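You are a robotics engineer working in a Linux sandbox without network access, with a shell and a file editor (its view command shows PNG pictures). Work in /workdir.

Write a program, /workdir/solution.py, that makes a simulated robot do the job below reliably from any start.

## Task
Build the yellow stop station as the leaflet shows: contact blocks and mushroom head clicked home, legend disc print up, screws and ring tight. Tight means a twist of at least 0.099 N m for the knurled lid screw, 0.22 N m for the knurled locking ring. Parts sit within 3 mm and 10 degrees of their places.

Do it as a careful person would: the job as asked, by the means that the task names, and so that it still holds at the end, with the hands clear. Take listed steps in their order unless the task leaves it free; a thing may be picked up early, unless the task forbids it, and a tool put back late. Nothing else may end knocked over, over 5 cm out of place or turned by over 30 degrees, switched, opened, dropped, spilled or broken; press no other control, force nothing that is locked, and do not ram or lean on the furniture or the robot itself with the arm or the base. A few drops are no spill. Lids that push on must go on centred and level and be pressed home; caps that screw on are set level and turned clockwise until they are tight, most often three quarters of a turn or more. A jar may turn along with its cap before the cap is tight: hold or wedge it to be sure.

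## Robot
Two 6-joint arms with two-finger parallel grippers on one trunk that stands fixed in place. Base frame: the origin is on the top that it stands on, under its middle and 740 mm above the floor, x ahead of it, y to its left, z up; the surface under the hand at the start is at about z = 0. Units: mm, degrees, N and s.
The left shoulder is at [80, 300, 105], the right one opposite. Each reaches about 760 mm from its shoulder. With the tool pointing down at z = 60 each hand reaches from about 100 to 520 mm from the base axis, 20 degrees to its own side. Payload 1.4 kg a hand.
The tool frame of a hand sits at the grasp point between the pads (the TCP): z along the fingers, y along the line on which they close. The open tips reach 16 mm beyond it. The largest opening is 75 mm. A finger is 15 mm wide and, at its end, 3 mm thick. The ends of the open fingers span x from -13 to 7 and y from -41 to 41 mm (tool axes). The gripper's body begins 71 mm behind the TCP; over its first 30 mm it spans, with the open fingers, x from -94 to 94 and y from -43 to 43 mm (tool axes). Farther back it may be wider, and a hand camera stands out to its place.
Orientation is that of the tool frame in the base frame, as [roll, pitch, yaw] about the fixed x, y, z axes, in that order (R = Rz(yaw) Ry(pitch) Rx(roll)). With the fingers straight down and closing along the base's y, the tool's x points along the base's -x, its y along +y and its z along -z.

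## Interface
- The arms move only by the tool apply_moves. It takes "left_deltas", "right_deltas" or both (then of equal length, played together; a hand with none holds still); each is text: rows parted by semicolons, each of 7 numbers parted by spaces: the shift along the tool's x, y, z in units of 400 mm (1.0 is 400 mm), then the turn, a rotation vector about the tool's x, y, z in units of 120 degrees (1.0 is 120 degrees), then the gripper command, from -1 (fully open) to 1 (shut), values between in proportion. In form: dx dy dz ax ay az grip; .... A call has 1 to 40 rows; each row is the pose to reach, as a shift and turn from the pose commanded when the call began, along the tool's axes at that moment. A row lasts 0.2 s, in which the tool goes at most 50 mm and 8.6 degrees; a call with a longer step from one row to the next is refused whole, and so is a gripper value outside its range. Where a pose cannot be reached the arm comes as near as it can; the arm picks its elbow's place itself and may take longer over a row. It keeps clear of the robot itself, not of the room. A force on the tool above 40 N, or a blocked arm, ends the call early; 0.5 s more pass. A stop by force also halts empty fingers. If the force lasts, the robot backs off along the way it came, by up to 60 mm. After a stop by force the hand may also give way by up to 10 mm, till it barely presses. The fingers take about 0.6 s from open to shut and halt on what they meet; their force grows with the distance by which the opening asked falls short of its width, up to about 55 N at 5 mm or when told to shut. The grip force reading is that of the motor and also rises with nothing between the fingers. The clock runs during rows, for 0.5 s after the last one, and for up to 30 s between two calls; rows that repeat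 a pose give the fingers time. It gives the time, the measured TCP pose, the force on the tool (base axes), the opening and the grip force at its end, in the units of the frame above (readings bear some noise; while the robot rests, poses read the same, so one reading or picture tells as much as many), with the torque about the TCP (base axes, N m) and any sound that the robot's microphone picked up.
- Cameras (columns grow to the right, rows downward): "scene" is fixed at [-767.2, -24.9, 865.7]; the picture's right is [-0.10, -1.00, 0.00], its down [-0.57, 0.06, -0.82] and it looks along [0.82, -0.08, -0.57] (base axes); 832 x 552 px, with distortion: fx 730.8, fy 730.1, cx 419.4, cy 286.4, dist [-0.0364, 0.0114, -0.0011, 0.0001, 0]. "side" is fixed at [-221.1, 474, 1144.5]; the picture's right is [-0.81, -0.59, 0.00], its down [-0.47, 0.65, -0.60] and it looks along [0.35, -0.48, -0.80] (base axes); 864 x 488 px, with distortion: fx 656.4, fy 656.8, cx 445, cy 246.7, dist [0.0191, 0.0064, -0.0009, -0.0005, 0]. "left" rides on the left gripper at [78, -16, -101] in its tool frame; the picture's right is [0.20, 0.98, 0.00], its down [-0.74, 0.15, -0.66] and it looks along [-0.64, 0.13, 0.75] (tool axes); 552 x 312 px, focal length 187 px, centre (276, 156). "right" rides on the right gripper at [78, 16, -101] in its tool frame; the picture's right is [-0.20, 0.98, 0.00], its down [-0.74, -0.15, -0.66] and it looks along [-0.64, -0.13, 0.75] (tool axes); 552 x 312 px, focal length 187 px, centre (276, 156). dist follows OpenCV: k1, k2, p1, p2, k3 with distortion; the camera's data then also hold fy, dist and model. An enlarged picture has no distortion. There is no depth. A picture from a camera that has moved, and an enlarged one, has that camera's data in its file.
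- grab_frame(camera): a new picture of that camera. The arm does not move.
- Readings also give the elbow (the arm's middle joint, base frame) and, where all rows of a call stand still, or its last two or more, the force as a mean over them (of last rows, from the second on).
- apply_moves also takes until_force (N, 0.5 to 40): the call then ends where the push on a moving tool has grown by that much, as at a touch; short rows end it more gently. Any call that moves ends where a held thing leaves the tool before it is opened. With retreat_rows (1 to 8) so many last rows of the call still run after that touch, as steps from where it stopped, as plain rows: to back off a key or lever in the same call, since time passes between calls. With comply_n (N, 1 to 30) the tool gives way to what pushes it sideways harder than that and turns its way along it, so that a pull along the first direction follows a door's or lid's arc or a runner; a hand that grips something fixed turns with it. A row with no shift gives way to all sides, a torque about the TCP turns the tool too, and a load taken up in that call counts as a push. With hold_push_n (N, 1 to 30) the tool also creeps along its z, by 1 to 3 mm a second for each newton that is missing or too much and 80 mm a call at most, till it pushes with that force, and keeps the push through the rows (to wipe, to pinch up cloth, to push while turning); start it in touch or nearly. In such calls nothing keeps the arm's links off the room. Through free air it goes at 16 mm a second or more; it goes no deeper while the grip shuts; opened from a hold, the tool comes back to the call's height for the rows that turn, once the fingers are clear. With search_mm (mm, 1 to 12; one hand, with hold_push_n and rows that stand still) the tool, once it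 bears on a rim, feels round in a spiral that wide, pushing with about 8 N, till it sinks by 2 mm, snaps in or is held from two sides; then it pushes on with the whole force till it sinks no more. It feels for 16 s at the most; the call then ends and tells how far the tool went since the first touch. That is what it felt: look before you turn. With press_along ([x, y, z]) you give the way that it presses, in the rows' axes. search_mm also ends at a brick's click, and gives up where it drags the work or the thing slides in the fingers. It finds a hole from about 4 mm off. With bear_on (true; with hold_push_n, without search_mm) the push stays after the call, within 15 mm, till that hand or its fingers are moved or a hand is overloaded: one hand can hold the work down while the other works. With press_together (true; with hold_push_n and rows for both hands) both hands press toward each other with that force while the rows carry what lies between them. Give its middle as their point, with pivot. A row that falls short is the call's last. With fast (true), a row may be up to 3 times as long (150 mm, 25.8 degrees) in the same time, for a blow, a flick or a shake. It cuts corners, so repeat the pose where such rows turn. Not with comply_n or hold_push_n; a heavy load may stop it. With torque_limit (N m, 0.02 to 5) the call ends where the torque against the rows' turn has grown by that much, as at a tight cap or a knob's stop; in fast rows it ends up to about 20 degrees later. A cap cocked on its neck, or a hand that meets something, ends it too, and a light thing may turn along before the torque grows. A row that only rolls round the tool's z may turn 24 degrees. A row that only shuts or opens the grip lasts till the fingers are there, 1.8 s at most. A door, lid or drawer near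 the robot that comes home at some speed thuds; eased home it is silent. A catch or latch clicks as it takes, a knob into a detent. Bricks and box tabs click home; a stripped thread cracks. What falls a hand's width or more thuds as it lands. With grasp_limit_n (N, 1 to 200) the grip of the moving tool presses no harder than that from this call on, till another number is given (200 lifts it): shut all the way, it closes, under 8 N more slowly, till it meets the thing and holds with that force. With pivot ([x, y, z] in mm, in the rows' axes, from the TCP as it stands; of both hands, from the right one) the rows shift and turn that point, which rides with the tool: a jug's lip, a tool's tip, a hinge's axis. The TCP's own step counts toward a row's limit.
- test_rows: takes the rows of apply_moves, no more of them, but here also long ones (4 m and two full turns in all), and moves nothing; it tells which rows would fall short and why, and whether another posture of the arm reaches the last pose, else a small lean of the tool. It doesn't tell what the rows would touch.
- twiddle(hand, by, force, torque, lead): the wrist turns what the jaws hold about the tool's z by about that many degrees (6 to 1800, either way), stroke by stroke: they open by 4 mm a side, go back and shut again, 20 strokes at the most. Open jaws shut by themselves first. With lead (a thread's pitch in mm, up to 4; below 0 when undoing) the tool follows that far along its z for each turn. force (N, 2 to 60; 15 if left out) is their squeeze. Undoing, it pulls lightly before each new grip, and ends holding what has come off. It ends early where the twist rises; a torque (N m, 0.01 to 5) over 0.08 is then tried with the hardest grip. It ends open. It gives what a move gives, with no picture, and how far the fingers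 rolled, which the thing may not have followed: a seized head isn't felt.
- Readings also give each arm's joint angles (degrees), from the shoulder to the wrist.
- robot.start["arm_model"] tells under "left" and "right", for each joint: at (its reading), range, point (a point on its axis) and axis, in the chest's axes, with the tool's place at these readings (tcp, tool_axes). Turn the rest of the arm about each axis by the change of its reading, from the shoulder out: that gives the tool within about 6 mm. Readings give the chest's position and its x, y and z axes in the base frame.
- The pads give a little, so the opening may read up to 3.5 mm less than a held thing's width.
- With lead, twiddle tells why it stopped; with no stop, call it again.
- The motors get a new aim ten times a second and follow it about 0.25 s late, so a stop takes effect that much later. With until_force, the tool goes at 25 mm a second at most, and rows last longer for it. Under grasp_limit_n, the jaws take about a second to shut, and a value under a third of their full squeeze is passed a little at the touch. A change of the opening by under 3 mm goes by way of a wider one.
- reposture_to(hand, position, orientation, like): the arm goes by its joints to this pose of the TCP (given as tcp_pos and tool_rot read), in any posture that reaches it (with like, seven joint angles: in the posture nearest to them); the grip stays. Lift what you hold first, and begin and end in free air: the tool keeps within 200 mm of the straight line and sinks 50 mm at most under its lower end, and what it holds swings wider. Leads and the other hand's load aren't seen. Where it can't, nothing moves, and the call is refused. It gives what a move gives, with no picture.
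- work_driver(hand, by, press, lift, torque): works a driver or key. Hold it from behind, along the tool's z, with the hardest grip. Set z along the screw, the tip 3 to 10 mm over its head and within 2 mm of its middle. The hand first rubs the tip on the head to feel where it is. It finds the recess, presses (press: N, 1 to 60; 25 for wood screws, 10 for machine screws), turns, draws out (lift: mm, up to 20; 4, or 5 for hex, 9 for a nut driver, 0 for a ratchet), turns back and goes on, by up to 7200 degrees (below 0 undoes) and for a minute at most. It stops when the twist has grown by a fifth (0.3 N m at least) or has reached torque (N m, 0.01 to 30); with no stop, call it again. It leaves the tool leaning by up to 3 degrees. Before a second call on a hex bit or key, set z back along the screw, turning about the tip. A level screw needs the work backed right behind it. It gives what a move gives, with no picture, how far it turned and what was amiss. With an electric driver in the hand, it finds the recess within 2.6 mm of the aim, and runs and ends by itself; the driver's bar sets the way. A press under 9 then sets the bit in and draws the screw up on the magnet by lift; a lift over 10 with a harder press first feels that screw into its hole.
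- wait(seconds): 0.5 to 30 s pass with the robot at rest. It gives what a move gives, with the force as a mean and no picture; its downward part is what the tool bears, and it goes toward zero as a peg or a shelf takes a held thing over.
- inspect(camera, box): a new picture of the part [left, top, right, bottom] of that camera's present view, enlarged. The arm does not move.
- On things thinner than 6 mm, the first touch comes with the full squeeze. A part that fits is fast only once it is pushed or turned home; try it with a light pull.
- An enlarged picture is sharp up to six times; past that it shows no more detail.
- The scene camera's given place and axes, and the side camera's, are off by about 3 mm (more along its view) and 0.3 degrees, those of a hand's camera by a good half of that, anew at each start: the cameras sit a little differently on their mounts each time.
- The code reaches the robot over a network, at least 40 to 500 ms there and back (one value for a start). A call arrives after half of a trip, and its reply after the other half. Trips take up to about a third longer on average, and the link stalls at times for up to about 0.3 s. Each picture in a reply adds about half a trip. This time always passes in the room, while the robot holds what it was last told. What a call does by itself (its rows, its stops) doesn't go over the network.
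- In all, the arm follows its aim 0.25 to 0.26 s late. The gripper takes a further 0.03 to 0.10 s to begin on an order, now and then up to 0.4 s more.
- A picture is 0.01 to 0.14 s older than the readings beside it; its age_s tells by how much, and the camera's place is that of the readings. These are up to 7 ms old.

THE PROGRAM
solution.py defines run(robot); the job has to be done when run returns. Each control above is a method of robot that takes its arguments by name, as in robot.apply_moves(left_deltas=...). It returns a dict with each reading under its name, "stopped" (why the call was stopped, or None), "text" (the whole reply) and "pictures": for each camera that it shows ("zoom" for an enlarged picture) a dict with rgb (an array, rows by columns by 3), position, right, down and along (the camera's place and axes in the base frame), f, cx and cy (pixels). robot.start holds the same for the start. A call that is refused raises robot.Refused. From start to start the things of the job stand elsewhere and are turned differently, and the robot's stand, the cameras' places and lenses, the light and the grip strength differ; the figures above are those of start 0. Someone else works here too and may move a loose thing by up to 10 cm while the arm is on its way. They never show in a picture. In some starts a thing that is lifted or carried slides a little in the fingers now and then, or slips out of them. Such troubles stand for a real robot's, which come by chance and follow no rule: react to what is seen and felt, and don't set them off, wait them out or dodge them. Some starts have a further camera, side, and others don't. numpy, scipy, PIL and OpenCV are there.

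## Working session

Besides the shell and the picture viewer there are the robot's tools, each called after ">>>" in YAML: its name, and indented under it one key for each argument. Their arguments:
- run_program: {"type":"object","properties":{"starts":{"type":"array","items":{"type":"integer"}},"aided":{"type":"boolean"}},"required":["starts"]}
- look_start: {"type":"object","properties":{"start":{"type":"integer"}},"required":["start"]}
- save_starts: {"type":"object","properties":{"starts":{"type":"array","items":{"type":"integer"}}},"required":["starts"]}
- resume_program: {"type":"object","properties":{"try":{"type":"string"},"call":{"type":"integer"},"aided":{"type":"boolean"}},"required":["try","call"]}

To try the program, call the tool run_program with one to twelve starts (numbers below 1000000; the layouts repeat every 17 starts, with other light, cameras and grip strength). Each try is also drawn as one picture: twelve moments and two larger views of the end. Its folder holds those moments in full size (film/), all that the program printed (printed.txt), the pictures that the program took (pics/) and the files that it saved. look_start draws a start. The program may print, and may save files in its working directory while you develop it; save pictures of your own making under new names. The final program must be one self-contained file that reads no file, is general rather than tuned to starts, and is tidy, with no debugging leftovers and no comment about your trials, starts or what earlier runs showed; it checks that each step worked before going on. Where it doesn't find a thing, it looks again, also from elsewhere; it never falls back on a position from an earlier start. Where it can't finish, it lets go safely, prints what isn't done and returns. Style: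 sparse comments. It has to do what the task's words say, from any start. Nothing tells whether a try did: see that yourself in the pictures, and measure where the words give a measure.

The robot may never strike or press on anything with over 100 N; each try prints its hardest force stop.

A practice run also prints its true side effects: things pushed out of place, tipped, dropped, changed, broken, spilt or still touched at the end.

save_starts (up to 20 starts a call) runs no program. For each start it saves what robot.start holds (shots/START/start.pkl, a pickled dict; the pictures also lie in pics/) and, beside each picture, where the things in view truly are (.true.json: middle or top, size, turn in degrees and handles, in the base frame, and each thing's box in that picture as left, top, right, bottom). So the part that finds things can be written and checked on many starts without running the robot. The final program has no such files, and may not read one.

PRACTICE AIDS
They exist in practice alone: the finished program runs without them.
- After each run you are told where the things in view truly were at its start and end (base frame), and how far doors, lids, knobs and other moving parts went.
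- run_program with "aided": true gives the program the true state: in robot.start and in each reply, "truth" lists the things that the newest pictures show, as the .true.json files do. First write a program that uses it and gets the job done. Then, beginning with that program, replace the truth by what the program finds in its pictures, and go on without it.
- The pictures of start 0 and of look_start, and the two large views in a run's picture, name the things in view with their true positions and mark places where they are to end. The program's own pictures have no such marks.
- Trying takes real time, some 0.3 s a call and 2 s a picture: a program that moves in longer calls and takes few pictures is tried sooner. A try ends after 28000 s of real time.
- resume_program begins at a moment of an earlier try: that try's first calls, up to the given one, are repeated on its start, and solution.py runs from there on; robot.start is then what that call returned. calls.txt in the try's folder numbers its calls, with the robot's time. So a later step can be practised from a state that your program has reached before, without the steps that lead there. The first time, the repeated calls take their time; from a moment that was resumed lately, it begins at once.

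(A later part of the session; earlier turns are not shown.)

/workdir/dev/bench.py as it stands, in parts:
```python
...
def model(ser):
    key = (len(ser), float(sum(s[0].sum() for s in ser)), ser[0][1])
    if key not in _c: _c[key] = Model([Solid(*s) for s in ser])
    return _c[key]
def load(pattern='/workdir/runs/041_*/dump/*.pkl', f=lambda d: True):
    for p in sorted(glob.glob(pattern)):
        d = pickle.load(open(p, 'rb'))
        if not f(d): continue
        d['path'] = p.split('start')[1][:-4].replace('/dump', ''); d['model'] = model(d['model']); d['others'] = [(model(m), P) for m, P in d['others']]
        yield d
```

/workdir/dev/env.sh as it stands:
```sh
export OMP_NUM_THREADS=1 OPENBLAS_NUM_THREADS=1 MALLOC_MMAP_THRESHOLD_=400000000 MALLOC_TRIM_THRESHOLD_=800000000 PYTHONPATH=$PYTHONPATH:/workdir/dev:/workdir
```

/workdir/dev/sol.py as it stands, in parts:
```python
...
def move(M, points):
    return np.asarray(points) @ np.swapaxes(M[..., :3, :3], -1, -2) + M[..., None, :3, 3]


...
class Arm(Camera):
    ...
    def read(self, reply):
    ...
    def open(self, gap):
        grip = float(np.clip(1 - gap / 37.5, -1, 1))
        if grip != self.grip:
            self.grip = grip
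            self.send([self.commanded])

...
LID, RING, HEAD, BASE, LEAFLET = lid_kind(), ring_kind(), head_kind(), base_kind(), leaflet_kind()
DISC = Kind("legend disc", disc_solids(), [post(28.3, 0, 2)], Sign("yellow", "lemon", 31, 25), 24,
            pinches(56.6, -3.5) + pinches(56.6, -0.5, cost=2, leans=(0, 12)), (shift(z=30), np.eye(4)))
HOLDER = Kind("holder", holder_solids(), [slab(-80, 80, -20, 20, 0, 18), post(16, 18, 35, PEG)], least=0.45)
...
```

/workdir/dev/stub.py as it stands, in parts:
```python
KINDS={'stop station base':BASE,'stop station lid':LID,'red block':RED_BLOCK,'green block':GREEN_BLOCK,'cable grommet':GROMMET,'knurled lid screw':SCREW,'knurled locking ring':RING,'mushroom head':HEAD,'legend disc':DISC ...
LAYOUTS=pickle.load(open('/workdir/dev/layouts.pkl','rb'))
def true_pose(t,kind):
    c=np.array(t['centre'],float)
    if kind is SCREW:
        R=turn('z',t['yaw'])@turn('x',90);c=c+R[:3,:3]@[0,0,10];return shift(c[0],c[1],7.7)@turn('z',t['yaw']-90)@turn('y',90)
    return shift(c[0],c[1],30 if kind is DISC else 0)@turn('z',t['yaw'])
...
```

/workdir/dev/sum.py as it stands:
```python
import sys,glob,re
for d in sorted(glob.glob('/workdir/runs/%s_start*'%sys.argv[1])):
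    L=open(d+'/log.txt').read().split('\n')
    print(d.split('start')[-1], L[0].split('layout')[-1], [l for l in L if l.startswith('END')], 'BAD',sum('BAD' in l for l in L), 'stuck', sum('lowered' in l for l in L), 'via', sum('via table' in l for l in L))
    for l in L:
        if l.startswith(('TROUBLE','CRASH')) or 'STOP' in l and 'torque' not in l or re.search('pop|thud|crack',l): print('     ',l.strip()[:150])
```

>>> run_program:
  starts: [4000,4001,4002,4003,4004,4005,4006,4007,4008,4009,4010,4011]

```text
start 4000: the program ran to its end; ended at 1216 s after 629 calls; force stops 0; side effects: none; picture: runs/055_start4000/film.png
truly, at the start (base frame, mm): stop station base middle [369.0, -103.0, 24.0], turned 18.0 degrees; cable grommet middle [267.0, -332.0, 10.0], turned -17.0 degrees; cable grommet middle [50.0, -81.0, 10.0], turned 106.0 degrees; stop station lid middle [342.0, -461.0, 30.0], turned -66.0 degrees; legend disc middle [600.0, -345.0, 31.0], turned -70.0 degrees; contact block middle [249.0, -194.0, 22.0], turned -146.0 degrees; contact block middle [211.0, -81.0, 22.0], turned 135.0 degrees; contact block middle [372.0, -286.0, 22.0], turned -13.0 degrees; knurled lid screw middle [461.0, -515.0, 8.0], turned -41.0 degrees; knurled lid screw middle [460.0, -216.0, 8.0], turned 156.0 degrees; knurled locking ring middle [574.0, -495.0, 5.0], turned 13.0 degrees; mushroom head middle [223.0, 45.0, 11.0], turned -158.0 degrees; stop station leaflet middle [570.0, 11.0, 133.0], turned -42.0 degrees
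truly, at the end (base frame, mm): stop station base middle [369.0, -104.0, 24.0], turned 18.0 degrees; cable grommet middle [403.0, -92.0, 32.0], turned 19.0 degrees; cable grommet middle [335.0, -114.0, 32.0], turned -162.0 degrees; stop station lid middle [370.0, -104.0, 73.0], turned 18.0 degrees; legend disc middle [369.0, -104.0, 78.0], turned -32.0 degrees; contact block middle [353.0, -109.0, 35.0], turned -162.0 degrees; contact block middle [369.0, -104.0, 35.0], turned 18.0 degrees; contact block middle [385.0, -98.0, 35.0], turned 18.0 degrees; knurled lid screw middle [351.0, -138.0, 67.0], turned -146.0 degrees; knurled lid screw middle [387.0, -69.0, 67.0], turned 108.0 degrees; knurled locking ring middle [370.0, -104.0, 84.0], turned 48.0 degrees; mushroom head middle [370.0, -104.0, 104.0], turned 175.0 degrees; screw holder middle [584.0, -302.0, 18.0], turned -70.0 degrees; stop station leaflet middle [570.0, 11.0, 133.0], turned -42.0 degrees
the screw is not where it should be; trying again

start 4001: the program ran to its end; ended at 1208 s after 742 calls; force stops 0; side effects: none; picture: runs/055_start4001/film.png
truly, at the start (base frame, mm): stop station base middle [282.0, -148.0, 24.0], turned -47.0 degrees; cable grommet middle [426.0, -131.0, 10.0], turned -138.0 degrees; cable grommet middle [73.0, 40.0, 10.0], turned -117.0 degrees; stop station lid middle [370.0, -382.0, 30.0], turned 141.0 degrees; legend disc middle [489.0, -288.0, 31.0], turned -54.0 degrees; contact block middle [140.0, -12.0, 22.0], turned 168.0 degrees; contact block middle [126.0, -217.0, 22.0], turned -128.0 degrees; contact block middle [168.0, -300.0, 22.0], turned -10.0 degrees; knurled lid screw middle [565.0, -245.0, 8.0], turned -116.0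 degrees; knurled lid screw middle [655.0, -213.0, 8.0], turned 44.0 degrees; knurled locking ring middle [288.0, -296.0, 5.0], turned -63.0 degrees; mushroom head middle [104.0, -117.0, 11.0], turned -147.0 degrees; screw holder middle [462.0, -252.0, 18.0], turned -54.0 degrees; stop station leaflet middle [493.0, 14.0, 133.0], turned -46.0 degrees
truly, at the end (base frame, mm): stop station base middle [281.0, -149.0, 24.0], turned -47.0 degrees; cable grommet middle [257.0, -123.0, 32.0], turned -47.0 degrees; stop station lid middle [281.0, -148.0, 73.0], turned 133.0 degrees; legend disc middle [281.0, -148.0, 78.0], turned -17.0 degrees; contact block middle [293.0, -161.0, 35.0], turned -47.0 degrees; contact block middle [281.0, -149.0, 35.0], turned 133.0 degrees; contact block middle [270.0, -136.0, 35.0], turned -47.0 degrees; knurled lid screw middle [320.0, -151.0, 67.0], turned 99.0 degrees; knurled lid screw middle [242.0, -147.0, 67.0], turned 55.0 degrees; knurled locking ring middle [281.0, -148.0, 84.0], turned -48.0 degrees; mushroom head middle [281.0, -148.0, 104.0], turned -179.0 degrees; screw holder middle [464.0, -252.0, 18.0], turned -53.0 degrees; stop station leaflet middle [493.0, 14.0, 133.0], turned -46.0 degrees
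the hand doesn't get to the green block; trying again

start 4002: the program ran to its end; ended at 1071 s after 626 calls; force stops 0; side effects: none; picture: runs/055_start4002/film.png
truly, at the start (base frame, mm): stop station base middle [329.0, -306.0, 24.0], turned 177.0 degrees; cable grommet middle [365.0, -156.0, 10.0], turned -105.0 degrees; cable grommet middle [433.0, -88.0, 10.0], turned 9.0 degrees; stop station lid middle [403.0, -493.0, 30.0], turned -110.0 degrees; legend disc middle [606.0, -383.0, 31.0], turned -24.0 degrees; contact block middle [495.0, -258.0, 22.0], turned -38.0 degrees; contact block middle [294.0, -139.0, 22.0], turned -64.0 degrees; contact block middle [140.0, -3.0, 22.0], turned 143.0 degrees; knurled lid screw middle [561.0, -231.0, 8.0], turned 151.0 degrees; knurled lid screw middle [510.0, -154.0, 8.0], turned 109.0 degrees; knurled locking ring middle [535.0, -467.0, 5.0], turned -167.0 degrees; mushroom head middle [285.0, -59.0, 11.0], turned -49.0 degrees; screw holder middle [565.0, -365.0, 18.0], turned -24.0 degrees; stop station leaflet middle [582.0, -1.0, 133.0], turned -45.0 degrees
truly, at the end (base frame, mm): stop station base middle [329.0, -307.0, 24.0], turned 177.0 degrees; cable grommet middle [364.0, -309.0, 32.0], turned 177.0 degrees; cable grommet middle [294.0, -305.0, 32.0], turned -3.0 degrees; stop station lid middle [329.0, -307.0, 73.0], turned -3.0 degrees; legend disc middle [329.0, -307.0, 78.0], turned -2.0 degrees; contact block middle [312.0, -306.0, 35.0], turned -3.0 degrees; contact block middle [329.0, -307.0, 35.0], turned 177.0 degrees; contact block middle [346.0, -308.0, 35.0], turned -3.0 degrees; knurled lid screw middle [300.0, -332.0, 67.0], turned -127.0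 degrees; knurled lid screw middle [358.0, -281.0, 67.0], turned 69.0 degrees; knurled locking ring middle [329.0, -307.0, 84.0], turned -148.0 degrees; mushroom head middle [329.0, -307.0, 104.0], turned -97.0 degrees; screw holder middle [565.0, -365.0, 18.0], turned -24.0 degrees
the screw is not where it should be; trying again

start 4003: the program ran to its end; ended at 1019 s after 630 calls; force stops 0; side effects: none; picture: runs/055_start4003/film.png
truly, at the start (base frame, mm): stop station base middle [282.0, 74.0, 24.0], turned -121.0 degrees; cable grommet middle [378.0, 215.0, 10.0], turned 171.0 degrees; cable grommet middle [398.0, 95.0, 10.0], turned 49.0 degrees; stop station lid middle [443.0, -248.0, 30.0], turned -46.0 degrees; legend disc middle [432.0, -126.0, 31.0], turned -93.0 degrees; contact block middle [186.0, 219.0, 22.0], turned -171.0 degrees; contact block middle [470.0, 376.0, 22.0], turned -21.0 degrees; contact block middle [312.0, 265.0, 22.0], turned -54.0 degrees; knurled lid screw middle [165.0, -100.0, 8.0], turned 100.0 degrees; knurled lid screw middle [340.0, -133.0, 8.0], turned 110.0 degrees; knurled locking ring middle [326.0, -227.0, 5.0], turned -39.0 degrees; mushroom head middle [427.0, 251.0, 11.0], turned -13.0 degrees; screw holder middle [434.0, -81.0, 18.0], turned -93.0 degrees; stop station leaflet middle [584.0, 120.0, 133.0], turned -87.0 degrees
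truly, at the end (base frame, mm): stop station base middle [281.0, 74.0, 24.0], turned -120.0 degrees; cable grommet middle [299.0, 105.0, 32.0], turned -120.0 degrees; cable grommet middle [263.0, 44.0, 32.0], turned -120.0 degrees; stop station lid middle [281.0, 74.0, 73.0], turned 60.0 degrees; legend disc middle [281.0, 75.0, 78.0], turned -43.0 degrees; contact block middle [290.0, 89.0, 35.0], turned -120.0 degrees; contact block middle [281.0, 74.0, 35.0], turned -120.0 degrees; contact block middle [272.0, 59.0, 35.0], turned -121.0 degrees; knurled lid screw middle [272.0, 112.0, 67.0], turned 14.0 degrees; knurled lid screw middle [290.0, 36.0, 67.0], turned 27.0 degrees; knurled locking ring middle [281.0, 74.0, 84.0], turned -20.0 degrees; mushroom head middle [281.0, 74.0, 104.0], turned -30.0 degrees; screw holder middle [435.0, -81.0, 18.0], turned -93.0 degrees

start 4004: the program ran to its end; ended at 1445 s after 667 calls; force stops 0; side effects: none; picture: runs/055_start4004/film.png
truly, at the start (base frame, mm): stop station base middle [305.0, 83.0, 24.0], turned 73.0 degrees; cable grommet middle [451.0, 148.0, 10.0], turned 71.0 degrees; cable grommet middle [204.0, 317.0, 10.0], turned -145.0 degrees; stop station lid middle [321.0, -208.0, 30.0], turned -87.0 degrees; legend disc middle [453.0, -119.0, 31.0], turned -85.0 degrees; contact block middle [204.0, 253.0, 22.0], turned 163.0 degrees; contact block middle [288.0, 380.0, 22.0], turned 149.0 degrees; contact block middle [186.0, -1.0, 22.0], turned -28.0 degrees; knurled lid screw middle [440.0, 106.0, 8.0], turned -76.0 degrees; knurled lid screw middle [155.0, -189.0, 8.0], turned -28.0 degrees; knurled locking ring middle [343.0, -96.0, 5.0], turned 64.0 degrees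; mushroom head middle [176.0, 378.0, 11.0], turned 47.0 degrees; screw holder middle [448.0, -74.0, 18.0], turned -85.0 degrees; stop station leaflet middle [610.0, 84.0, 133.0], turned -89.0 degrees
truly, at the end (base frame, mm): stop station base middle [304.0, 84.0, 24.0], turned 73.0 degrees; cable grommet middle [293.0, 50.0, 32.0], turned 73.0 degrees; cable grommet middle [315.0, 117.0, 32.0], turned -107.0 degrees; stop station lid middle [304.0, 84.0, 73.0], turned -107.0 degrees; legend disc middle [304.0, 84.0, 78.0], turned -41.0 degrees; contact block middle [299.0, 67.0, 35.0], turned 73.0 degrees; contact block middle [304.0, 84.0, 35.0], turned 73.0 degrees; contact block middle [309.0, 100.0, 35.0], turned -108.0 degrees; knurled lid screw middle [287.0, 118.0, 67.0], turned 24.0 degrees; knurled lid screw middle [322.0, 49.0, 67.0], turned 89.0 degrees; knurled locking ring middle [304.0, 84.0, 84.0], turned 95.0 degrees; mushroom head middle [304.0, 84.0, 104.0], turned -45.0 degrees; screw holder middle [448.0, -74.0, 18.0], turned -85.0 degrees

start 4005: the program ran to its end; ended at 975 s after 588 calls; force stops 0; side effects: none; picture: runs/055_start4005/film.png
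truly, at the start (base frame, mm): stop station base middle [400.0, -129.0, 24.0], turned 72.0 degrees; cable grommet middle [239.0, -86.0, 10.0], turned 14.0 degrees; cable grommet middle [305.0, -24.0, 10.0], turned -150.0 degrees; stop station lid middle [382.0, -464.0, 30.0], turned -145.0 degrees; legend disc middle [601.0, -388.0, 31.0], turned -60.0 degrees; contact block middle [210.0, -11.0, 22.0], turned -47.0 degrees; contact block middle [79.0, -131.0, 22.0], turned 149.0 degrees; contact block middle [323.0, -232.0, 22.0], turned 159.0 degrees; knurled lid screw middle [451.0, -273.0, 8.0], turned -18.0 degrees; knurled lid screw middle [580.0, -193.0, 8.0], turned 66.0 degrees; knurled locking ring middle [356.0, -341.0, 5.0], turned 23.0 degrees; mushroom head middle [273.0, -284.0, 11.0], turned 80.0 degrees; screw holder middle [578.0, -349.0, 18.0], turned -60.0 degrees; stop station leaflet middle [606.0, -17.0, 133.0], turned -45.0 degrees
truly, at the end (base frame, mm): stop station base middle [400.0, -129.0, 24.0], turned 72.0 degrees; cable grommet middle [389.0, -163.0, 32.0], turned 72.0 degrees; cable grommet middle [411.0, -96.0, 32.0], turned -107.0 degrees; stop station lid middle [400.0, -129.0, 73.0], turned -107.0 degrees; legend disc middle [400.0, -130.0, 78.0], turned 19.0 degrees; contact block middle [405.0, -113.0, 35.0], turned -108.0 degrees; contact block middle [400.0, -129.0, 35.0], turned 72.0 degrees; contact block middle [395.0, -145.0, 35.0], turned -107.0 degrees; knurled lid screw middle [383.0, -94.0, 67.0], turned 88.0 degrees; knurled lid screw middle [417.0, -164.0, 67.0], turned 63.0 degrees; knurled locking ring middle [400.0, -129.0, 84.0], turned 55.0 degrees; mushroom head middle [400.0, -129.0, 104.0], turned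 124.0 degrees; screw holder middle [578.0, -349.0, 18.0], turned -60.0 degrees

start 4006: the program ran to its end; ended at 1071 s after 586 calls; force stops 0; side effects: none; picture: runs/055_start4006/film.png
truly, at the start (base frame, mm): stop station base middle [403.0, -191.0, 24.0], turned 134.0 degrees; cable grommet middle [353.0, -16.0, 10.0], turned 43.0 degrees; cable grommet middle [334.0, -247.0, 10.0], turned 132.0 degrees; stop station lid middle [300.0, -324.0, 30.0], turned -174.0 degrees; legend disc middle [616.0, -300.0, 31.0], turned -44.0 degrees; contact block middle [204.0, -299.0, 22.0], turned -143.0 degrees; contact block middle [307.0, -106.0, 22.0], turned -49.0 degrees; contact block middle [236.0, -263.0, 22.0], turned -148.0 degrees; knurled lid screw middle [217.0, -199.0, 8.0], turned -45.0 degrees; knurled lid screw middle [538.0, -345.0, 8.0], turned 61.0 degrees; knurled locking ring middle [467.0, -300.0, 5.0], turned 164.0 degrees; mushroom head middle [188.0, 41.0, 11.0], turned 78.0 degrees; screw holder middle [584.0, -269.0, 18.0], turned -44.0 degrees; stop station leaflet middle [508.0, 30.0, 133.0], turned -43.0 degrees
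truly, at the end (base frame, mm): stop station base middle [401.0, -191.0, 24.0], turned 135.0 degrees; cable grommet middle [376.0, -166.0, 32.0], turned -46.0 degrees; cable grommet middle [426.0, -216.0, 32.0], turned 134.0 degrees; stop station lid middle [401.0, -191.0, 73.0], turned 135.0 degrees; legend disc middle [401.0, -191.0, 78.0], turned -26.0 degrees; contact block middle [413.0, -203.0, 35.0], turned 135.0 degrees; contact block middle [401.0, -191.0, 35.0], turned -45.0 degrees; contact block middle [389.0, -179.0, 35.0], turned 134.0 degrees; knurled lid screw middle [440.0, -192.0, 67.0], turned 63.0 degrees; knurled lid screw middle [362.0, -190.0, 67.0], turned 68.0 degrees; knurled locking ring middle [401.0, -191.0, 84.0], turned 166.0 degrees; mushroom head middle [401.0, -191.0, 104.0], turned 3.0 degrees; stop station leaflet middle [508.0, 30.0, 133.0], turned -43.0 degrees; screw holder middle [584.0, -269.0, 18.0], turned -44.0 degrees

start 4007: the program ran to its end; ended at 1044 s after 612 calls; force stops 0; side effects: none; picture: runs/055_start4007/film.png
truly, at the start (base frame, mm): stop station base middle [288.0, -193.0, 24.0], turned -47.0 degrees; cable grommet middle [217.0, -44.0, 10.0], turned -117.0 degrees; cable grommet middle [115.0, 60.0, 10.0], turned -80.0 degrees; stop station lid middle [279.0, -409.0, 30.0], turned 149.0 degrees; legend disc middle [507.0, -387.0, 31.0], turned -70.0 degrees; contact block middle [290.0, -45.0, 22.0], turned 75.0 degrees; contact block middle [303.0, -3.0, 22.0], turned 27.0 degrees; contact block middle [89.0, -73.0, 22.0], turned -69.0 degrees; knurled lid screw middle [204.0, -295.0, 8.0], turned 125.0 degrees; knurled lid screw middle [339.0, -539.0, 8.0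], turned 152.0 degrees; knurled locking ring middle [401.0, -126.0, 5.0], turned 128.0 degrees; mushroom head middle [175.0, -73.0, 11.0], turned 60.0 degrees; screw holder middle [492.0, -345.0, 18.0], turned -70.0 degrees; stop station leaflet middle [490.0, 0.0, 133.0], turned -45.0 degrees
truly, at the end (base frame, mm): stop station base middle [288.0, -194.0, 24.0], turned -47.0 degrees; cable grommet middle [263.0, -168.0, 32.0], turned 132.0 degrees; stop station lid middle [288.0, -194.0, 73.0], turned 132.0 degrees; legend disc middle [288.0, -194.0, 78.0], turned -43.0 degrees; contact block middle [276.0, -182.0, 35.0], turned -47.0 degrees; contact block middle [288.0, -194.0, 35.0], turned -47.0 degrees; contact block middle [299.0, -207.0, 35.0], turned 133.0 degrees; knurled lid screw middle [326.0, -197.0, 67.0], turned 70.0 degrees; knurled lid screw middle [249.0, -192.0, 67.0], turned 62.0 degrees; knurled locking ring middle [288.0, -194.0, 84.0], turned 114.0 degrees; mushroom head middle [288.0, -194.0, 104.0], turned -2.0 degrees; screw holder middle [492.0, -345.0, 18.0], turned -70.0 degrees; stop station leaflet middle [490.0, 0.0, 133.0], turned -45.0 degrees

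start 4008: the program ran to its end; ended at 1203 s after 586 calls; force stops 0; side effects: none; picture: runs/055_start4008/film.png
truly, at the start (base frame, mm): stop station base middle [361.0, -163.0, 24.0], turned -136.0 degrees; cable grommet middle [321.0, -269.0, 10.0], turned 150.0 degrees; cable grommet middle [214.0, -40.0, 10.0], turned 160.0 degrees; stop station lid middle [224.0, -397.0, 30.0], turned -14.0 degrees; legend disc middle [602.0, -250.0, 31.0], turned -23.0 degrees; contact block middle [212.0, -157.0, 22.0], turned 71.0 degrees; contact block middle [281.0, -236.0, 22.0], turned -122.0 degrees; contact block middle [408.0, -262.0, 22.0], turned -121.0 degrees; knurled lid screw middle [690.0, -281.0, 8.0], turned -57.0 degrees; knurled lid screw middle [290.0, -316.0, 8.0], turned -96.0 degrees; knurled locking ring middle [509.0, -452.0, 5.0], turned -37.0 degrees; mushroom head middle [294.0, 15.0, 11.0], turned 88.0 degrees; screw holder middle [561.0, -233.0, 18.0], turned -23.0 degrees; stop station leaflet middle [533.0, 42.0, 133.0], turned -46.0 degrees
truly, at the end (base frame, mm): stop station base middle [361.0, -162.0, 24.0], turned -136.0 degrees; cable grommet middle [386.0, -138.0, 32.0], turned -136.0 degrees; cable grommet middle [335.0, -187.0, 32.0], turned -136.0 degrees; stop station lid middle [361.0, -162.0, 73.0], turned 44.0 degrees; legend disc middle [360.0, -162.0, 78.0], turned 20.0 degrees; contact block middle [373.0, -151.0, 35.0], turned 44.0 degrees; contact block middle [361.0, -162.0, 35.0], turned -136.0 degrees; contact block middle [348.0, -174.0, 35.0], turned -136.0 degrees; knurled lid screw middle [362.0, -123.0, 67.0], turned 103.0 degrees; knurled lid screw middle [359.0, -201.0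, 67.0], turned 90.0 degrees; knurled locking ring middle [361.0, -162.0, 84.0], turned -19.0 degrees; mushroom head middle [361.0, -162.0, 104.0], turned 58.0 degrees; stop station leaflet middle [533.0, 42.0, 133.0], turned -46.0 degrees; screw holder middle [561.0, -233.0, 18.0], turned -23.0 degrees
the lid is not where it should be; trying again

start 4009: the program ran to its end; ended at 1253 s after 610 calls; force stops 0; side effects: none; picture: runs/055_start4009/film.png
truly, at the start (base frame, mm): stop station base middle [259.0, -305.0, 24.0], turned -130.0 degrees; cable grommet middle [270.0, -12.0, 10.0], turned -55.0 degrees; cable grommet middle [345.0, -13.0, 10.0], turned 134.0 degrees; stop station lid middle [381.0, -372.0, 30.0], turned -132.0 degrees; legend disc middle [524.0, -259.0, 31.0], turned -32.0 degrees; contact block middle [368.0, -108.0, 22.0], turned -14.0 degrees; contact block middle [370.0, -268.0, 22.0], turned 35.0 degrees; contact block middle [229.0, -155.0, 22.0], turned 169.0 degrees; knurled lid screw middle [604.0, -446.0, 8.0], turned -56.0 degrees; knurled lid screw middle [318.0, -183.0, 8.0], turned -49.0 degrees; knurled locking ring middle [488.0, -480.0, 5.0], turned -169.0 degrees; mushroom head middle [68.0, 92.0, 11.0], turned 28.0 degrees; screw holder middle [486.0, -235.0, 18.0], turned -32.0 degrees; stop station leaflet middle [603.0, -10.0, 133.0], turned -45.0 degrees
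truly, at the end (base frame, mm): stop station base middle [258.0, -305.0, 24.0], turned -129.0 degrees; cable grommet middle [281.0, -278.0, 32.0], turned -130.0 degrees; cable grommet middle [236.0, -333.0, 32.0], turned -129.0 degrees; stop station lid middle [258.0, -305.0, 73.0], turned -129.0 degrees; legend disc middle [258.0, -305.0, 78.0], turned -57.0 degrees; contact block middle [269.0, -292.0, 35.0], turned 50.0 degrees; contact block middle [258.0, -305.0, 35.0], turned 51.0 degrees; contact block middle [248.0, -319.0, 35.0], turned -129.0 degrees; knurled lid screw middle [261.0, -344.0, 67.0], turned 33.0 degrees; knurled lid screw middle [255.0, -267.0, 67.0], turned 44.0 degrees; knurled locking ring middle [258.0, -305.0, 84.0], turned -161.0 degrees; mushroom head middle [259.0, -305.0, 104.0], turned -73.0 degrees; screw holder middle [486.0, -235.0, 18.0], turned -32.0 degrees

start 4010: the program ran to its end; ended at 1005 s after 582 calls; force stops 0; side effects: none; picture: runs/055_start4010/film.png
truly, at the start (base frame, mm): stop station base middle [378.0, -187.0, 24.0], turned -45.0 degrees; cable grommet middle [547.0, -156.0, 10.0], turned 147.0 degrees; cable grommet middle [410.0, -46.0, 10.0], turned 10.0 degrees; stop station lid middle [417.0, -453.0, 30.0], turned -19.0 degrees; legend disc middle [577.0, -294.0, 31.0], turned -40.0 degrees; contact block middle [236.0, -14.0, 22.0], turned 112.0 degrees; contact block middle [501.0, -129.0, 22.0], turned -10.0 degrees; contact block middle [439.0, -90.0, 22.0], turned 98.0 degrees; knurled lid screw middle [314.0, -106.0, 8.0], turned 143.0 degrees; knurled lid screw middle [733.0, -292.0, 8.0], turned 148.0 degrees; knurled locking ring middle [536.0,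 -363.0, 5.0], turned 159.0 degrees; mushroom head middle [344.0, -14.0, 11.0], turned -171.0 degrees; screw holder middle [542.0, -265.0, 18.0], turned -40.0 degrees; stop station leaflet middle [610.0, -31.0, 133.0], turned -48.0 degrees
truly, at the end (base frame, mm): stop station base middle [378.0, -188.0, 24.0], turned -45.0 degrees; cable grommet middle [353.0, -163.0, 32.0], turned 135.0 degrees; cable grommet middle [403.0, -213.0, 32.0], turned -45.0 degrees; stop station lid middle [378.0, -188.0, 73.0], turned -45.0 degrees; legend disc middle [377.0, -189.0, 78.0], turned -21.0 degrees; contact block middle [390.0, -200.0, 35.0], turned -45.0 degrees; contact block middle [378.0, -188.0, 35.0], turned -45.0 degrees; contact block middle [366.0, -176.0, 35.0], turned -45.0 degrees; knurled lid screw middle [417.0, -189.0, 67.0], turned 90.0 degrees; knurled lid screw middle [339.0, -187.0, 67.0], turned 138.0 degrees; knurled locking ring middle [378.0, -188.0, 84.0], turned 178.0 degrees; mushroom head middle [378.0, -188.0, 104.0], turned 159.0 degrees; screw holder middle [542.0, -265.0, 18.0], turned -40.0 degrees

start 4011: the program ran to its end; ended at 1008 s after 615 calls; force stops 0; side effects: none; picture: runs/055_start4011/film.png
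truly, at the start (base frame, mm): stop station base middle [371.0, -143.0, 24.0], turned -108.0 degrees; cable grommet middle [386.0, 10.0, 10.0], turned -61.0 degrees; cable grommet middle [468.0, -243.0, 10.0], turned 117.0 degrees; stop station lid middle [382.0, -406.0, 30.0], turned 145.0 degrees; legend disc middle [617.0, -273.0, 31.0], turned -40.0 degrees; contact block middle [288.0, -45.0, 22.0], turned -22.0 degrees; contact block middle [187.0, 5.0, 22.0], turned 68.0 degrees; contact block middle [155.0, -33.0, 22.0], turned -142.0 degrees; knurled lid screw middle [453.0, -319.0, 8.0], turned -56.0 degrees; knurled lid screw middle [222.0, -83.0, 8.0], turned -40.0 degrees; knurled locking ring middle [628.0, -394.0, 5.0], turned 150.0 degrees; mushroom head middle [148.0, -137.0, 11.0], turned -119.0 degrees; screw holder middle [582.0, -244.0, 18.0], turned -40.0 degrees; stop station leaflet middle [549.0, 32.0, 133.0], turned -46.0 degrees
truly, at the end (base frame, mm): stop station base middle [371.0, -143.0, 24.0], turned -108.0 degrees; cable grommet middle [360.0, -177.0, 32.0], turned -108.0 degrees; cable grommet middle [382.0, -109.0, 32.0], turned -108.0 degrees; stop station lid middle [371.0, -144.0, 73.0], turned -108.0 degrees; legend disc middle [371.0, -144.0, 78.0], turned 37.0 degrees; contact block middle [366.0, -159.0, 35.0], turned 72.0 degrees; contact block middle [371.0, -143.0, 35.0], turned 72.0 degrees; contact block middle [376.0, -127.0, 35.0], turned -108.0 degrees; knurled lid screw middle [354.0, -108.0, 67.0], turned 90.0 degrees; knurled lid screw middle [388.0, -178.0, 67.0], turned 95.0 degrees; knurled locking ring middle [371.0, -144.0, 84.0], turned 163.0 degrees; mushroom head middle [371.0, -144.0, 104.0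], turned -134.0 degrees; stop station leaflet middle [549.0, 32.0, 133.0], turned -46.0 degrees; screw holder middle [582.0, -244.0, 18.0], turned -40.0 degrees
```

```bash
cd /workdir && . dev/env.sh && python3 dev/sum.py 055
```

```text
4000  5 ['scene'] ['END 11 t=1216 cpu 92 rss 221'] BAD 1 stuck 15 via 3
      TROUBLE the screw is not where it should be t=679
4001  6 ['scene', 'side'] ['END 11 t=1208 cpu 145 rss 229'] BAD 0 stuck 13 via 7
      STOP left 185.7 None ["left hand out of reach, approached as far as the arm can: row 2 (row 2: the arm would meet the robot's body; short by 4.0 mm an
      STOP left 186.8 None ["left hand out of reach, approached as far as the arm can: row 1 (row 1: the arm would meet the robot's body; short by 7.0 mm an
      STOP left 187.5 None ["left hand out of reach, approached as far as the arm can: row 1 (row 1: the arm would meet the robot's body; short by 16.0 mm a
      STOP left 188.3 None ["left hand out of reach, approached as far as the arm can: row 1 (row 1: the arm would meet the robot's body; short by 17.0 mm a
      STOP left 189.1 None ["left hand out of reach, approached as far as the arm can: row 1 (row 1: the arm would meet the robot's body; short by 16.0 mm a
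      TROUBLE the hand doesn't get to the green block t=189
      STOP right 1199.8 None ["right hand out of reach, approached as far as the arm can: row 1 (row 1: the arm can't take that pose from this posture; shor
4002  7 ['scene'] ['END 11 t=1071 cpu 96 rss 218'] BAD 1 stuck 15 via 3
      TROUBLE the screw is not where it should be t=591
4003  8 ['scene', 'side'] ['END 11 t=1019 cpu 76 rss 231'] BAD 0 stuck 13 via 1
      STOP left 1011.0 None ["left hand out of reach, approached as far as the arm can: row 1 (row 1: the arm can't take that pose from this posture; short 
4004  9 ['scene'] ['END 11 t=1444 cpu 98 rss 220'] BAD 0 stuck 16 via 3
4005  10 ['scene', 'side'] ['END 11 t=975 cpu 75 rss 230'] BAD 0 stuck 14 via 1
4006  11 ['scene'] ['END 11 t=1071 cpu 93 rss 218'] BAD 0 stuck 13 via 3
      STOP right 1063.2 None ["right hand out of reach, approached as far as the arm can: row 1 (row 1: the arm can't take that pose from this posture; shor
4007  12 ['scene', 'side'] ['END 11 t=1044 cpu 80 rss 229'] BAD 1 stuck 14 via 1
4008  13 ['scene'] ['END 11 t=1202 cpu 87 rss 218'] BAD 1 stuck 13 via 2
      TROUBLE the lid is not where it should be t=317
4009  14 ['scene', 'side'] ['END 11 t=1252 cpu 85 rss 232'] BAD 1 stuck 15 via 2
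4010  15 ['scene'] ['END 11 t=1005 cpu 83 rss 220'] BAD 0 stuck 14 via 2
4011  16 ['scene', 'side'] ['END 11 t=1008 cpu 91 rss 229'] BAD 0 stuck 13 via 3
```

```bash
cd /workdir && grep -h 'height grommet' runs/055_start4001/log.txt runs/055_start4007/log.txt; grep -h -B3 'STOP.*reach' runs/055_start4003/log.txt | cut -c1-420; grep -h 'plan\|TROUBLE' runs/055_start4001/log.txt | cut -c1-130; grep -h -m1 'STOP.*reach' runs/055_start4001/log.txt
```

```text
  height grommet 0.78 [ 0.37  0.1   0.97 -0.1   0.79  0.13]
  height grommet 0.83 [ 0.4   0.07  0.91 -0.14  0.8   0.03]
  height grommet 0.85 [-0.02  0.06 -0.09 -0.19  0.37 -0.14]
  height grommet 0.87 [-0.02  0.09 -0.14 -0.17  0.43 -0.18]
  height grommet 0.94 [ 0.08 -0.02 -0.21  0.19  0.8   0.11]
  height grommet 0.93 [ 0.09 -0.02 -0.24  0.12  0.75  0.01]
  height grommet 0.92 [ 0.02  0.13 -0.06 -0.27  0.47 -0.23]
  height grommet 0.92 [ 0.01  0.17 -0.01 -0.25  0.59 -0.22]
  fit229 left base ok s=0.64 z=2.4 len=536 [ 0.22  0.97 -0.57  0.18 -0.02 -0.  ]  
  fit230 left mushroom head(held) ok s=0.88 z=0.2 len=96 [ 0.01  0.   -0.01  0.03 -0.04  0.  ]  
  lowered 0 [ 0.01  0.11  0.57  0.01 -0.27 -0.2 ] True
  STOP left 1011.0 None ["left hand out of reach, approached as far as the arm can: row 1 (row 1: the arm can't take that pose from this posture; short by 0.0 mm and 3.0 degrees)"] [1.1, -0.5, 1.1]
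  plan red block [ 168.06 -302.36   -0.  ] right total 14.8 via table lean -35 w 33.6 0 None tilt -0.00 up [-0.  0.  1.] 
  plan red block [ 346.93 -259.4    -0.01] right total 4.3 direct lean 12 w 33.6 0 None tilt -0.00 up [-0. -0.  1.] 
  plan green block [ 125.5  -219.22    0.  ] left total 14.0 via table lean 46 w 33.6 0 None tilt 0.00 up [ 0. -0.  1.] 
  plan green block [ 125.5  -219.11    0.  ] left total 11.8 via table lean 46 w 33.6 0 None tilt 0.00 up [ 0. -0.  1.] 
TROUBLE the hand doesn't get to the green block t=189
  plan green block [ 125.06 -218.96    0.1 ] right total 22.2 via table lean -44 w 11.6 4.0 (8, 0) tilt -0.00 up [-0. -0.  1.] 
  plan green block [131.85  65.25   0.  ] right total 3.7 direct lean 12 w 33.6 0 None tilt -0.00 up [-0. -0.  1.] 
  plan red block [138.87 -13.16  -0.  ] right total 4.3 direct lean 12 w 33.6 0 None tilt 0.00 up [-0.  0.  1.] 
  plan grommet [ 425.85 -132.35    0.  ] right total 3.4 direct lean 12 w 21 0 None tilt 0.00 up [0. 0. 1.] 
  plan grommet [71.02 39.08  0.  ] left total 10.0 via table lean 40 w 21 0 None tilt 0.00 up [ 0. -0.  1.] 
  plan grommet [108.92   2.83  -0.  ] right total 3.4 direct lean 12 w 21 0 None tilt 0.00 up [0. 0. 1.] 
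  plan lid [ 368.78 -384.64   -0.02] right total 3.0 direct lean 12 w 20.6 0 None tilt 0.00 up [-0.  0.  1.] 
  plan screw [ 554.38 -242.82    7.7 ] right total 11.9 via table lean 22 w 15.4 0 None tilt -0.00 up [-1.  0. -0.] 
  plan screw [ 362.16 -350.42    7.66] right total 5.2 direct lean -35 w 15.4 0 None tilt -0.00 up [-1. -0.  0.] 
  plan screw [ 661.28 -221.77    7.66] right total 24.5 via table lean 32 w 15.4 0 (25, 0) tilt 0.26 up [-1. -0.  0.] 
  plan screw [ 362.09 -348.98    7.68] right total 5.4 direct lean -35 w 15.4 0 None tilt 0.00 up [-0.97 -0.26 -0.  ] 
  plan legend disc [ 488.01 -290.41   30.02] right total 3.2 direct lean 12 w 56.6 0 None tilt 0.00 up [-0.  0.  1.] 
  plan ring [ 288.05 -299.59   -0.  ] right total 3.5 direct lean 12 w 31.3 0 None tilt -0.00 up [-0. -0.  1.] 
  plan mushroom head [ 101.47 -118.76    0.01] right total 3.0 direct lean 12 w 38.2 0 None tilt 0.00 up [-0.  0.  1.] 
  STOP left 185.7 None ["left hand out of reach, approached as far as the arm can: row 2 (row 2: the arm would meet the robot's body; short by 4.0 mm and 1.0 degrees)"] [1.5, -2.5, 0.6]
```

```bash
cd /workdir && cat dev/tplan.py dev/stub.py; . dev/env.sh; python3 - <<'E'
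import pickle,numpy as np
L=pickle.load(open('/workdir/dev/layouts.pkl','rb'))
print(type(L), L[0] if isinstance(L,(list,dict)) else '')
E
```

```text
exec(open('/workdir/dev/sol.py').read());exec(open('/workdir/dev/stub.py').read())
import sys
class R: pass
for s in map(int,sys.argv[1:]):
    r=R();r.start=pickle.load(open(f'/workdir/shots/{s}/start.pkl','rb'));w=World(r);populate(w,s%17);w.belief.mean[w.arms[0].stand]=[float(os.environ.get('DX',0)),float(os.environ.get('DY',0)),0];t0=time.time()
    for a in w.arms: a.parked=a.joints=TUCKED+[-30 if a.name=='right' else 10,0,0,0,0,0]
    min(w.arms,key=lambda a:norm(w.station.middle-SHOULDER[a.name])).met=True
    print('== layout',s,w.station.pose[:2,3]);out=[]
    for kind,places in STEPS:
        th=min([t for t in w.things if t.kind is kind],key=lambda t:norm(t.middle-w.station.middle));places=vacant(w,places);o=kind.name[:5];pl=None
        for k in range(5):
            try:
                L=[];log=lambda *a:L.append(a);arm,g,sk,direct=choose_grasp(w,th,places);arm.met=True
                P=th.pose;arm.joints,q0=arm.joints_for(P@g.pose),arm.joints;el=arm.joints[2];th.put(inv(arm.pose)@P,np.eye(6),arm);arm.load=th;arm.gap=g.width;arm.chances=3*direct
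                pl,M=choose_place(w,arm,places) if direct else (None,None)
                if not pl: M=choose_stopover(w,arm,places)
            except Trouble as e: o+=' FAIL@'+str(th.pose[:2,3])+str(e);arm.load=None;break
            finally: arm.load=None;arm.joints=q0
            o+=' %s%s/%s%s'%(arm.name[0],L[0][4][6:],L[0][6][5:],('e%.0f'%el if el<45 else '')+('*' if g.cost>=ROUGH else '')+(str(sk) if any(sk) else '')+('>%s'%L[1][2] if pl else ''))
            if pl: break
            th.put(shift(z=-kind.bottom(M))@M,np.eye(6))
        if kind in THREADS and pl:
            th.put(w.station.pose@pl.pose,np.eye(6));L=[];log=lambda *a:L.append(a)
            try: tl,en=widest_stroke(w,w.nearest_arm,th,pl,THREADS[kind]);o+=' st%d/%d'%(3*len(tl),leaning(tl[0]))
            except Trouble as e: o+=' NOSTROKE'
        join(w,th,pl or places[0]);out.append(o)
    print('  ',' | '.join(out),'%.0fs'%(time.time()-t0))
KINDS={'stop station base':BASE,'stop station lid':LID,'red block':RED_BLOCK,'green block':GREEN_BLOCK,'cable grommet':GROMMET,'knurled lid screw':SCREW,'knurled locking ring':RING,'mushroom head':HEAD,'legend disc':DISC,'screw holder':HOLDER,'stop station leaflet':LEAFLET}
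LAYOUTS=pickle.load(open('/workdir/dev/layouts.pkl','rb'))
def true_pose(t,kind):
    c=np.array(t['centre'],float)
    if kind is SCREW:
        R=turn('z',t['yaw'])@turn('x',90);c=c+R[:3,:3]@[0,0,10];return shift(c[0],c[1],7.7)@turn('z',t['yaw']-90)@turn('y',90)
    return shift(c[0],c[1],30 if kind is DISC else 0)@turn('z',t['yaw'])
def populate(w,layout):
    for t in LAYOUTS[layout]:
        k=KINDS[t['name']];th=[u for u in w.things if u.kind is k and u.anchor is None][0];P=true_pose(t,k);th.put(P,spread(P,1,.2,.1,1));w.ground.append(P[:2,3])
    P=w.leaflet.pose;back = max([85] + [(move(inv(P), balls[0])[:, 1] + radii).max() + 3 for balls, radii in w.visited])
    w.leaflet.bodies = LEAFLET.bodies + [slab(-900, 900, back, 500, 0, 900)]
def compare(w):
    lay=int(os.getcwd().split('start')[-1])%17;out=[];T=[(KINDS[t['name']],true_pose(t,KINDS[t['name']])) for t in LAYOUTS[lay]]
    E=[P for k,P in T if k is BASE][0][:3,3]-w.station.pose[:3,3]
    for th in w.things:
        if th.anchor is None: out.append(th.kind.name+' MISSING');continue
        P=min([P for k,P in T if k is th.kind],key=lambda P:norm(P[:3,3]-th.pose[:3,3]));d=th.pose[:3,3]+E-P[:3,3]
        a=min(norm(untwist(inv(P@M)@th.pose)[3:]) for M in th.kind.turns)
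        out.append('%s %.0f/%.0f%s'%(th.kind.name[:4],norm(d[:2]),a*(not th.kind.round or a>12),' WRONG' if norm(d[:2])>15 or a>15 else ''))
    log('SURVEY',lay,E.round(),'t=%.0f n=%d'%(w.arms[0].reply['clock'],w.robot.n),*out)
<class 'dict'> [{'name': 'stop station base', 'centre': [303.0, -132.0, 24.0], 'size': [140.0, 120.0, 48.0], 'yaw': -140.0, 'tilt': 0, 'foot_top_z': [0.0, 48.0]}, {'name': 'cable grommet', 'centre': [180.0, -248.0, 10.0], 'size': [15.0, 21.0, 20.0], 'yaw': 58.0, 'tilt': 0, 'foot_top_z': [0.0, 20.0]}, {'name': 'cable grommet', 'centre': [343.0, 2.0, 10.0], 'size': [15.0, 21.0, 20.0], 'yaw': 125.0, 'tilt': 0, 'foot_top_z': [0.0, 20.0]}, {'name': 'stop station lid', 'centre': [305.0, -316.0, 30.0], 'size': [74.0, 72.0, 60.0], 'yaw': -141.0, 'tilt': 0, 'foot_top_z': [0.0, 60.0]}, {'name': 'legend disc', 'centre': [547.0, -170.0, 31.0], 'size': [57.0, 57.0, 2.0], 'yaw': -50.0, 'tilt': 0, 'foot_top_z': [30.0, 32.0], 'box': [0, 74, 31, 95]}, {'name': 'red block', 'centre': [188.0, 37.0, 22.0], 'size': [12.0, 34.0, 44.0], 'yaw': -18.0, 'tilt': 0, 'foot_top_z': [0.0, 44.0]}, {'name': 'green block', 'centre': [244.0, -24.0, 22.0], 'size': [12.0, 34.0, 44.0], 'yaw': -46.0, 'tilt': 0, 'foot_top_z': [0.0, 44.0]}, {'name': 'red block', 'centre': [137.0, -93.0, 22.0], 'size': [12.0, 34.0, 44.0], 'yaw': 30.0, 'tilt': 0, 'foot_top_z': [0.0, 44.0]}, {'name': 'knurled lid screw', 'centre': [114.0, -204.0, 8.0], 'size': [16.0, 16.0, 48.0], 'yaw': 25.0, 'tilt': 90, 'foot_top_z': [0.0, 16.0]}, {'name': 'knurled lid screw', 'centre': [487.0, -312.0, 8.0], 'size': [16.0, 16.0, 48.0], 'yaw': 166.0, 'tilt': 90, 'foot_top_z': [0.0, 16.0]}, {'name': 'knurled locking ring', 'centre': [393.0, -243.0, 5.0], 'size': [31.0, 31.0, 10.0], 'yaw': 101.0, 'tilt': 0, 'foot_top_z': [0.0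, 10.0]}, {'name': 'mushroom head', 'centre': [104.0, 41.0, 11.0], 'size': [39.0, 39.0, 21.0], 'yaw': -49.0, 'tilt': 0, 'foot_top_z': [0.0, 21.0]}, {'name': 'screw holder', 'centre': [519.0, -135.0, 18.0], 'size': [160.0, 40.0, 35.0], 'yaw': -50.0, 'tilt': 0, 'foot_top_z': [0.0, 35.0], 'box': [0, 35, 54, 88]}, {'name': 'stop station leaflet', 'centre': [525.0, 63.0, 133.0], 'size': [420.0, 193.0, 265.0], 'yaw': -45.0, 'tilt': 0, 'foot_top_z': [0.0, 265.0], 'box': [52, 0, 262, 251]}]
```

```bash
cd /workdir && . dev/env.sh && cat > /tmp/map.py <<'E'
exec(open('/workdir/dev/sol.py').read());exec(open('/workdir/dev/stub.py').read())
im=np.full((900,1300,3),255,np.uint8)
px=lambda p:(int(650-p[1]),int(820-p[0]))
col={'base':(0,0,0),'lid':(230,160,0),'red block':(220,0,0),'green block':(0,160,0),'grommet':(90,90,90),'screw':(150,100,0),'ring':(0,0,255),'mushroom head':(255,0,255),'legend disc':(200,200,0),'holder':(170,170,170),'leaflet':(0,200,200)}
gaps=[]
for s,T in LAYOUTS.items():
    H=[]
    for t in T:
        k=KINDS[t['name']];P=true_pose(t,k);pts=move(P,k.model.points)
        if k is LEAFLET: pts=move(P,[(-210,-96,0),(210,-96,0),(210,96,0),(-210,96,0)])
        h=cv2.convexHull(np.float32(pts[:,:2])).reshape(-1,2);H.append((k,h))
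        cv2.polylines(im,[np.array([px(p) for p in h])],True,col[k.name],1)
    for i,(k,h) in enumerate(H):
        for k2,h2 in H[:i]:
            if {k,k2}=={DISC,HOLDER}: continue
            d=min(min(-cv2.pointPolygonTest(a,tuple(map(float,p)),True) for p in b) for a,b in((h,h2),(h2,h)))
            gaps.append((round(d),k.name,k2.name,s))
print(sorted(gaps)[:25])
for y in(300,-300): cv2.circle(im,px((60,y)),40,(0,0,0),2)
cv2.circle(im,px((0,0)),55,(0,0,0),2)
Image.fromarray(im).save('/tmp/m.png')
E
python3 /tmp/map.py
```

```text
[(18, 'grommet', 'base', 11), (19, 'grommet', 'base', 3), (20, 'grommet', 'base', 8), (20, 'leaflet', 'holder', 3), (21, 'green block', 'red block', 12), (21, 'grommet', 'base', 13), (21, 'holder', 'base', 15), (21, 'red block', 'lid', 11), (22, 'leaflet', 'holder', 0), (23, 'leaflet', 'grommet', 15), (23, 'mushroom head', 'grommet', 12), (25, 'green block', 'base', 14), (25, 'leaflet', 'grommet', 16), (25, 'leaflet', 'legend disc', 0), (26, 'leaflet', 'screw', 3), (26, 'red block', 'base', 13), (26, 'screw', 'base', 15), (26, 'screw', 'grommet', 9), (27, 'green block', 'grommet', 13), (27, 'leaflet', 'green block', 12), (27, 'lid', 'grommet', 11), (28, 'green block', 'base', 13), (28, 'red block', 'base', 4), (29, 'red block', 'green block', 16), (31, 'leaflet', 'screw', 6)]
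```

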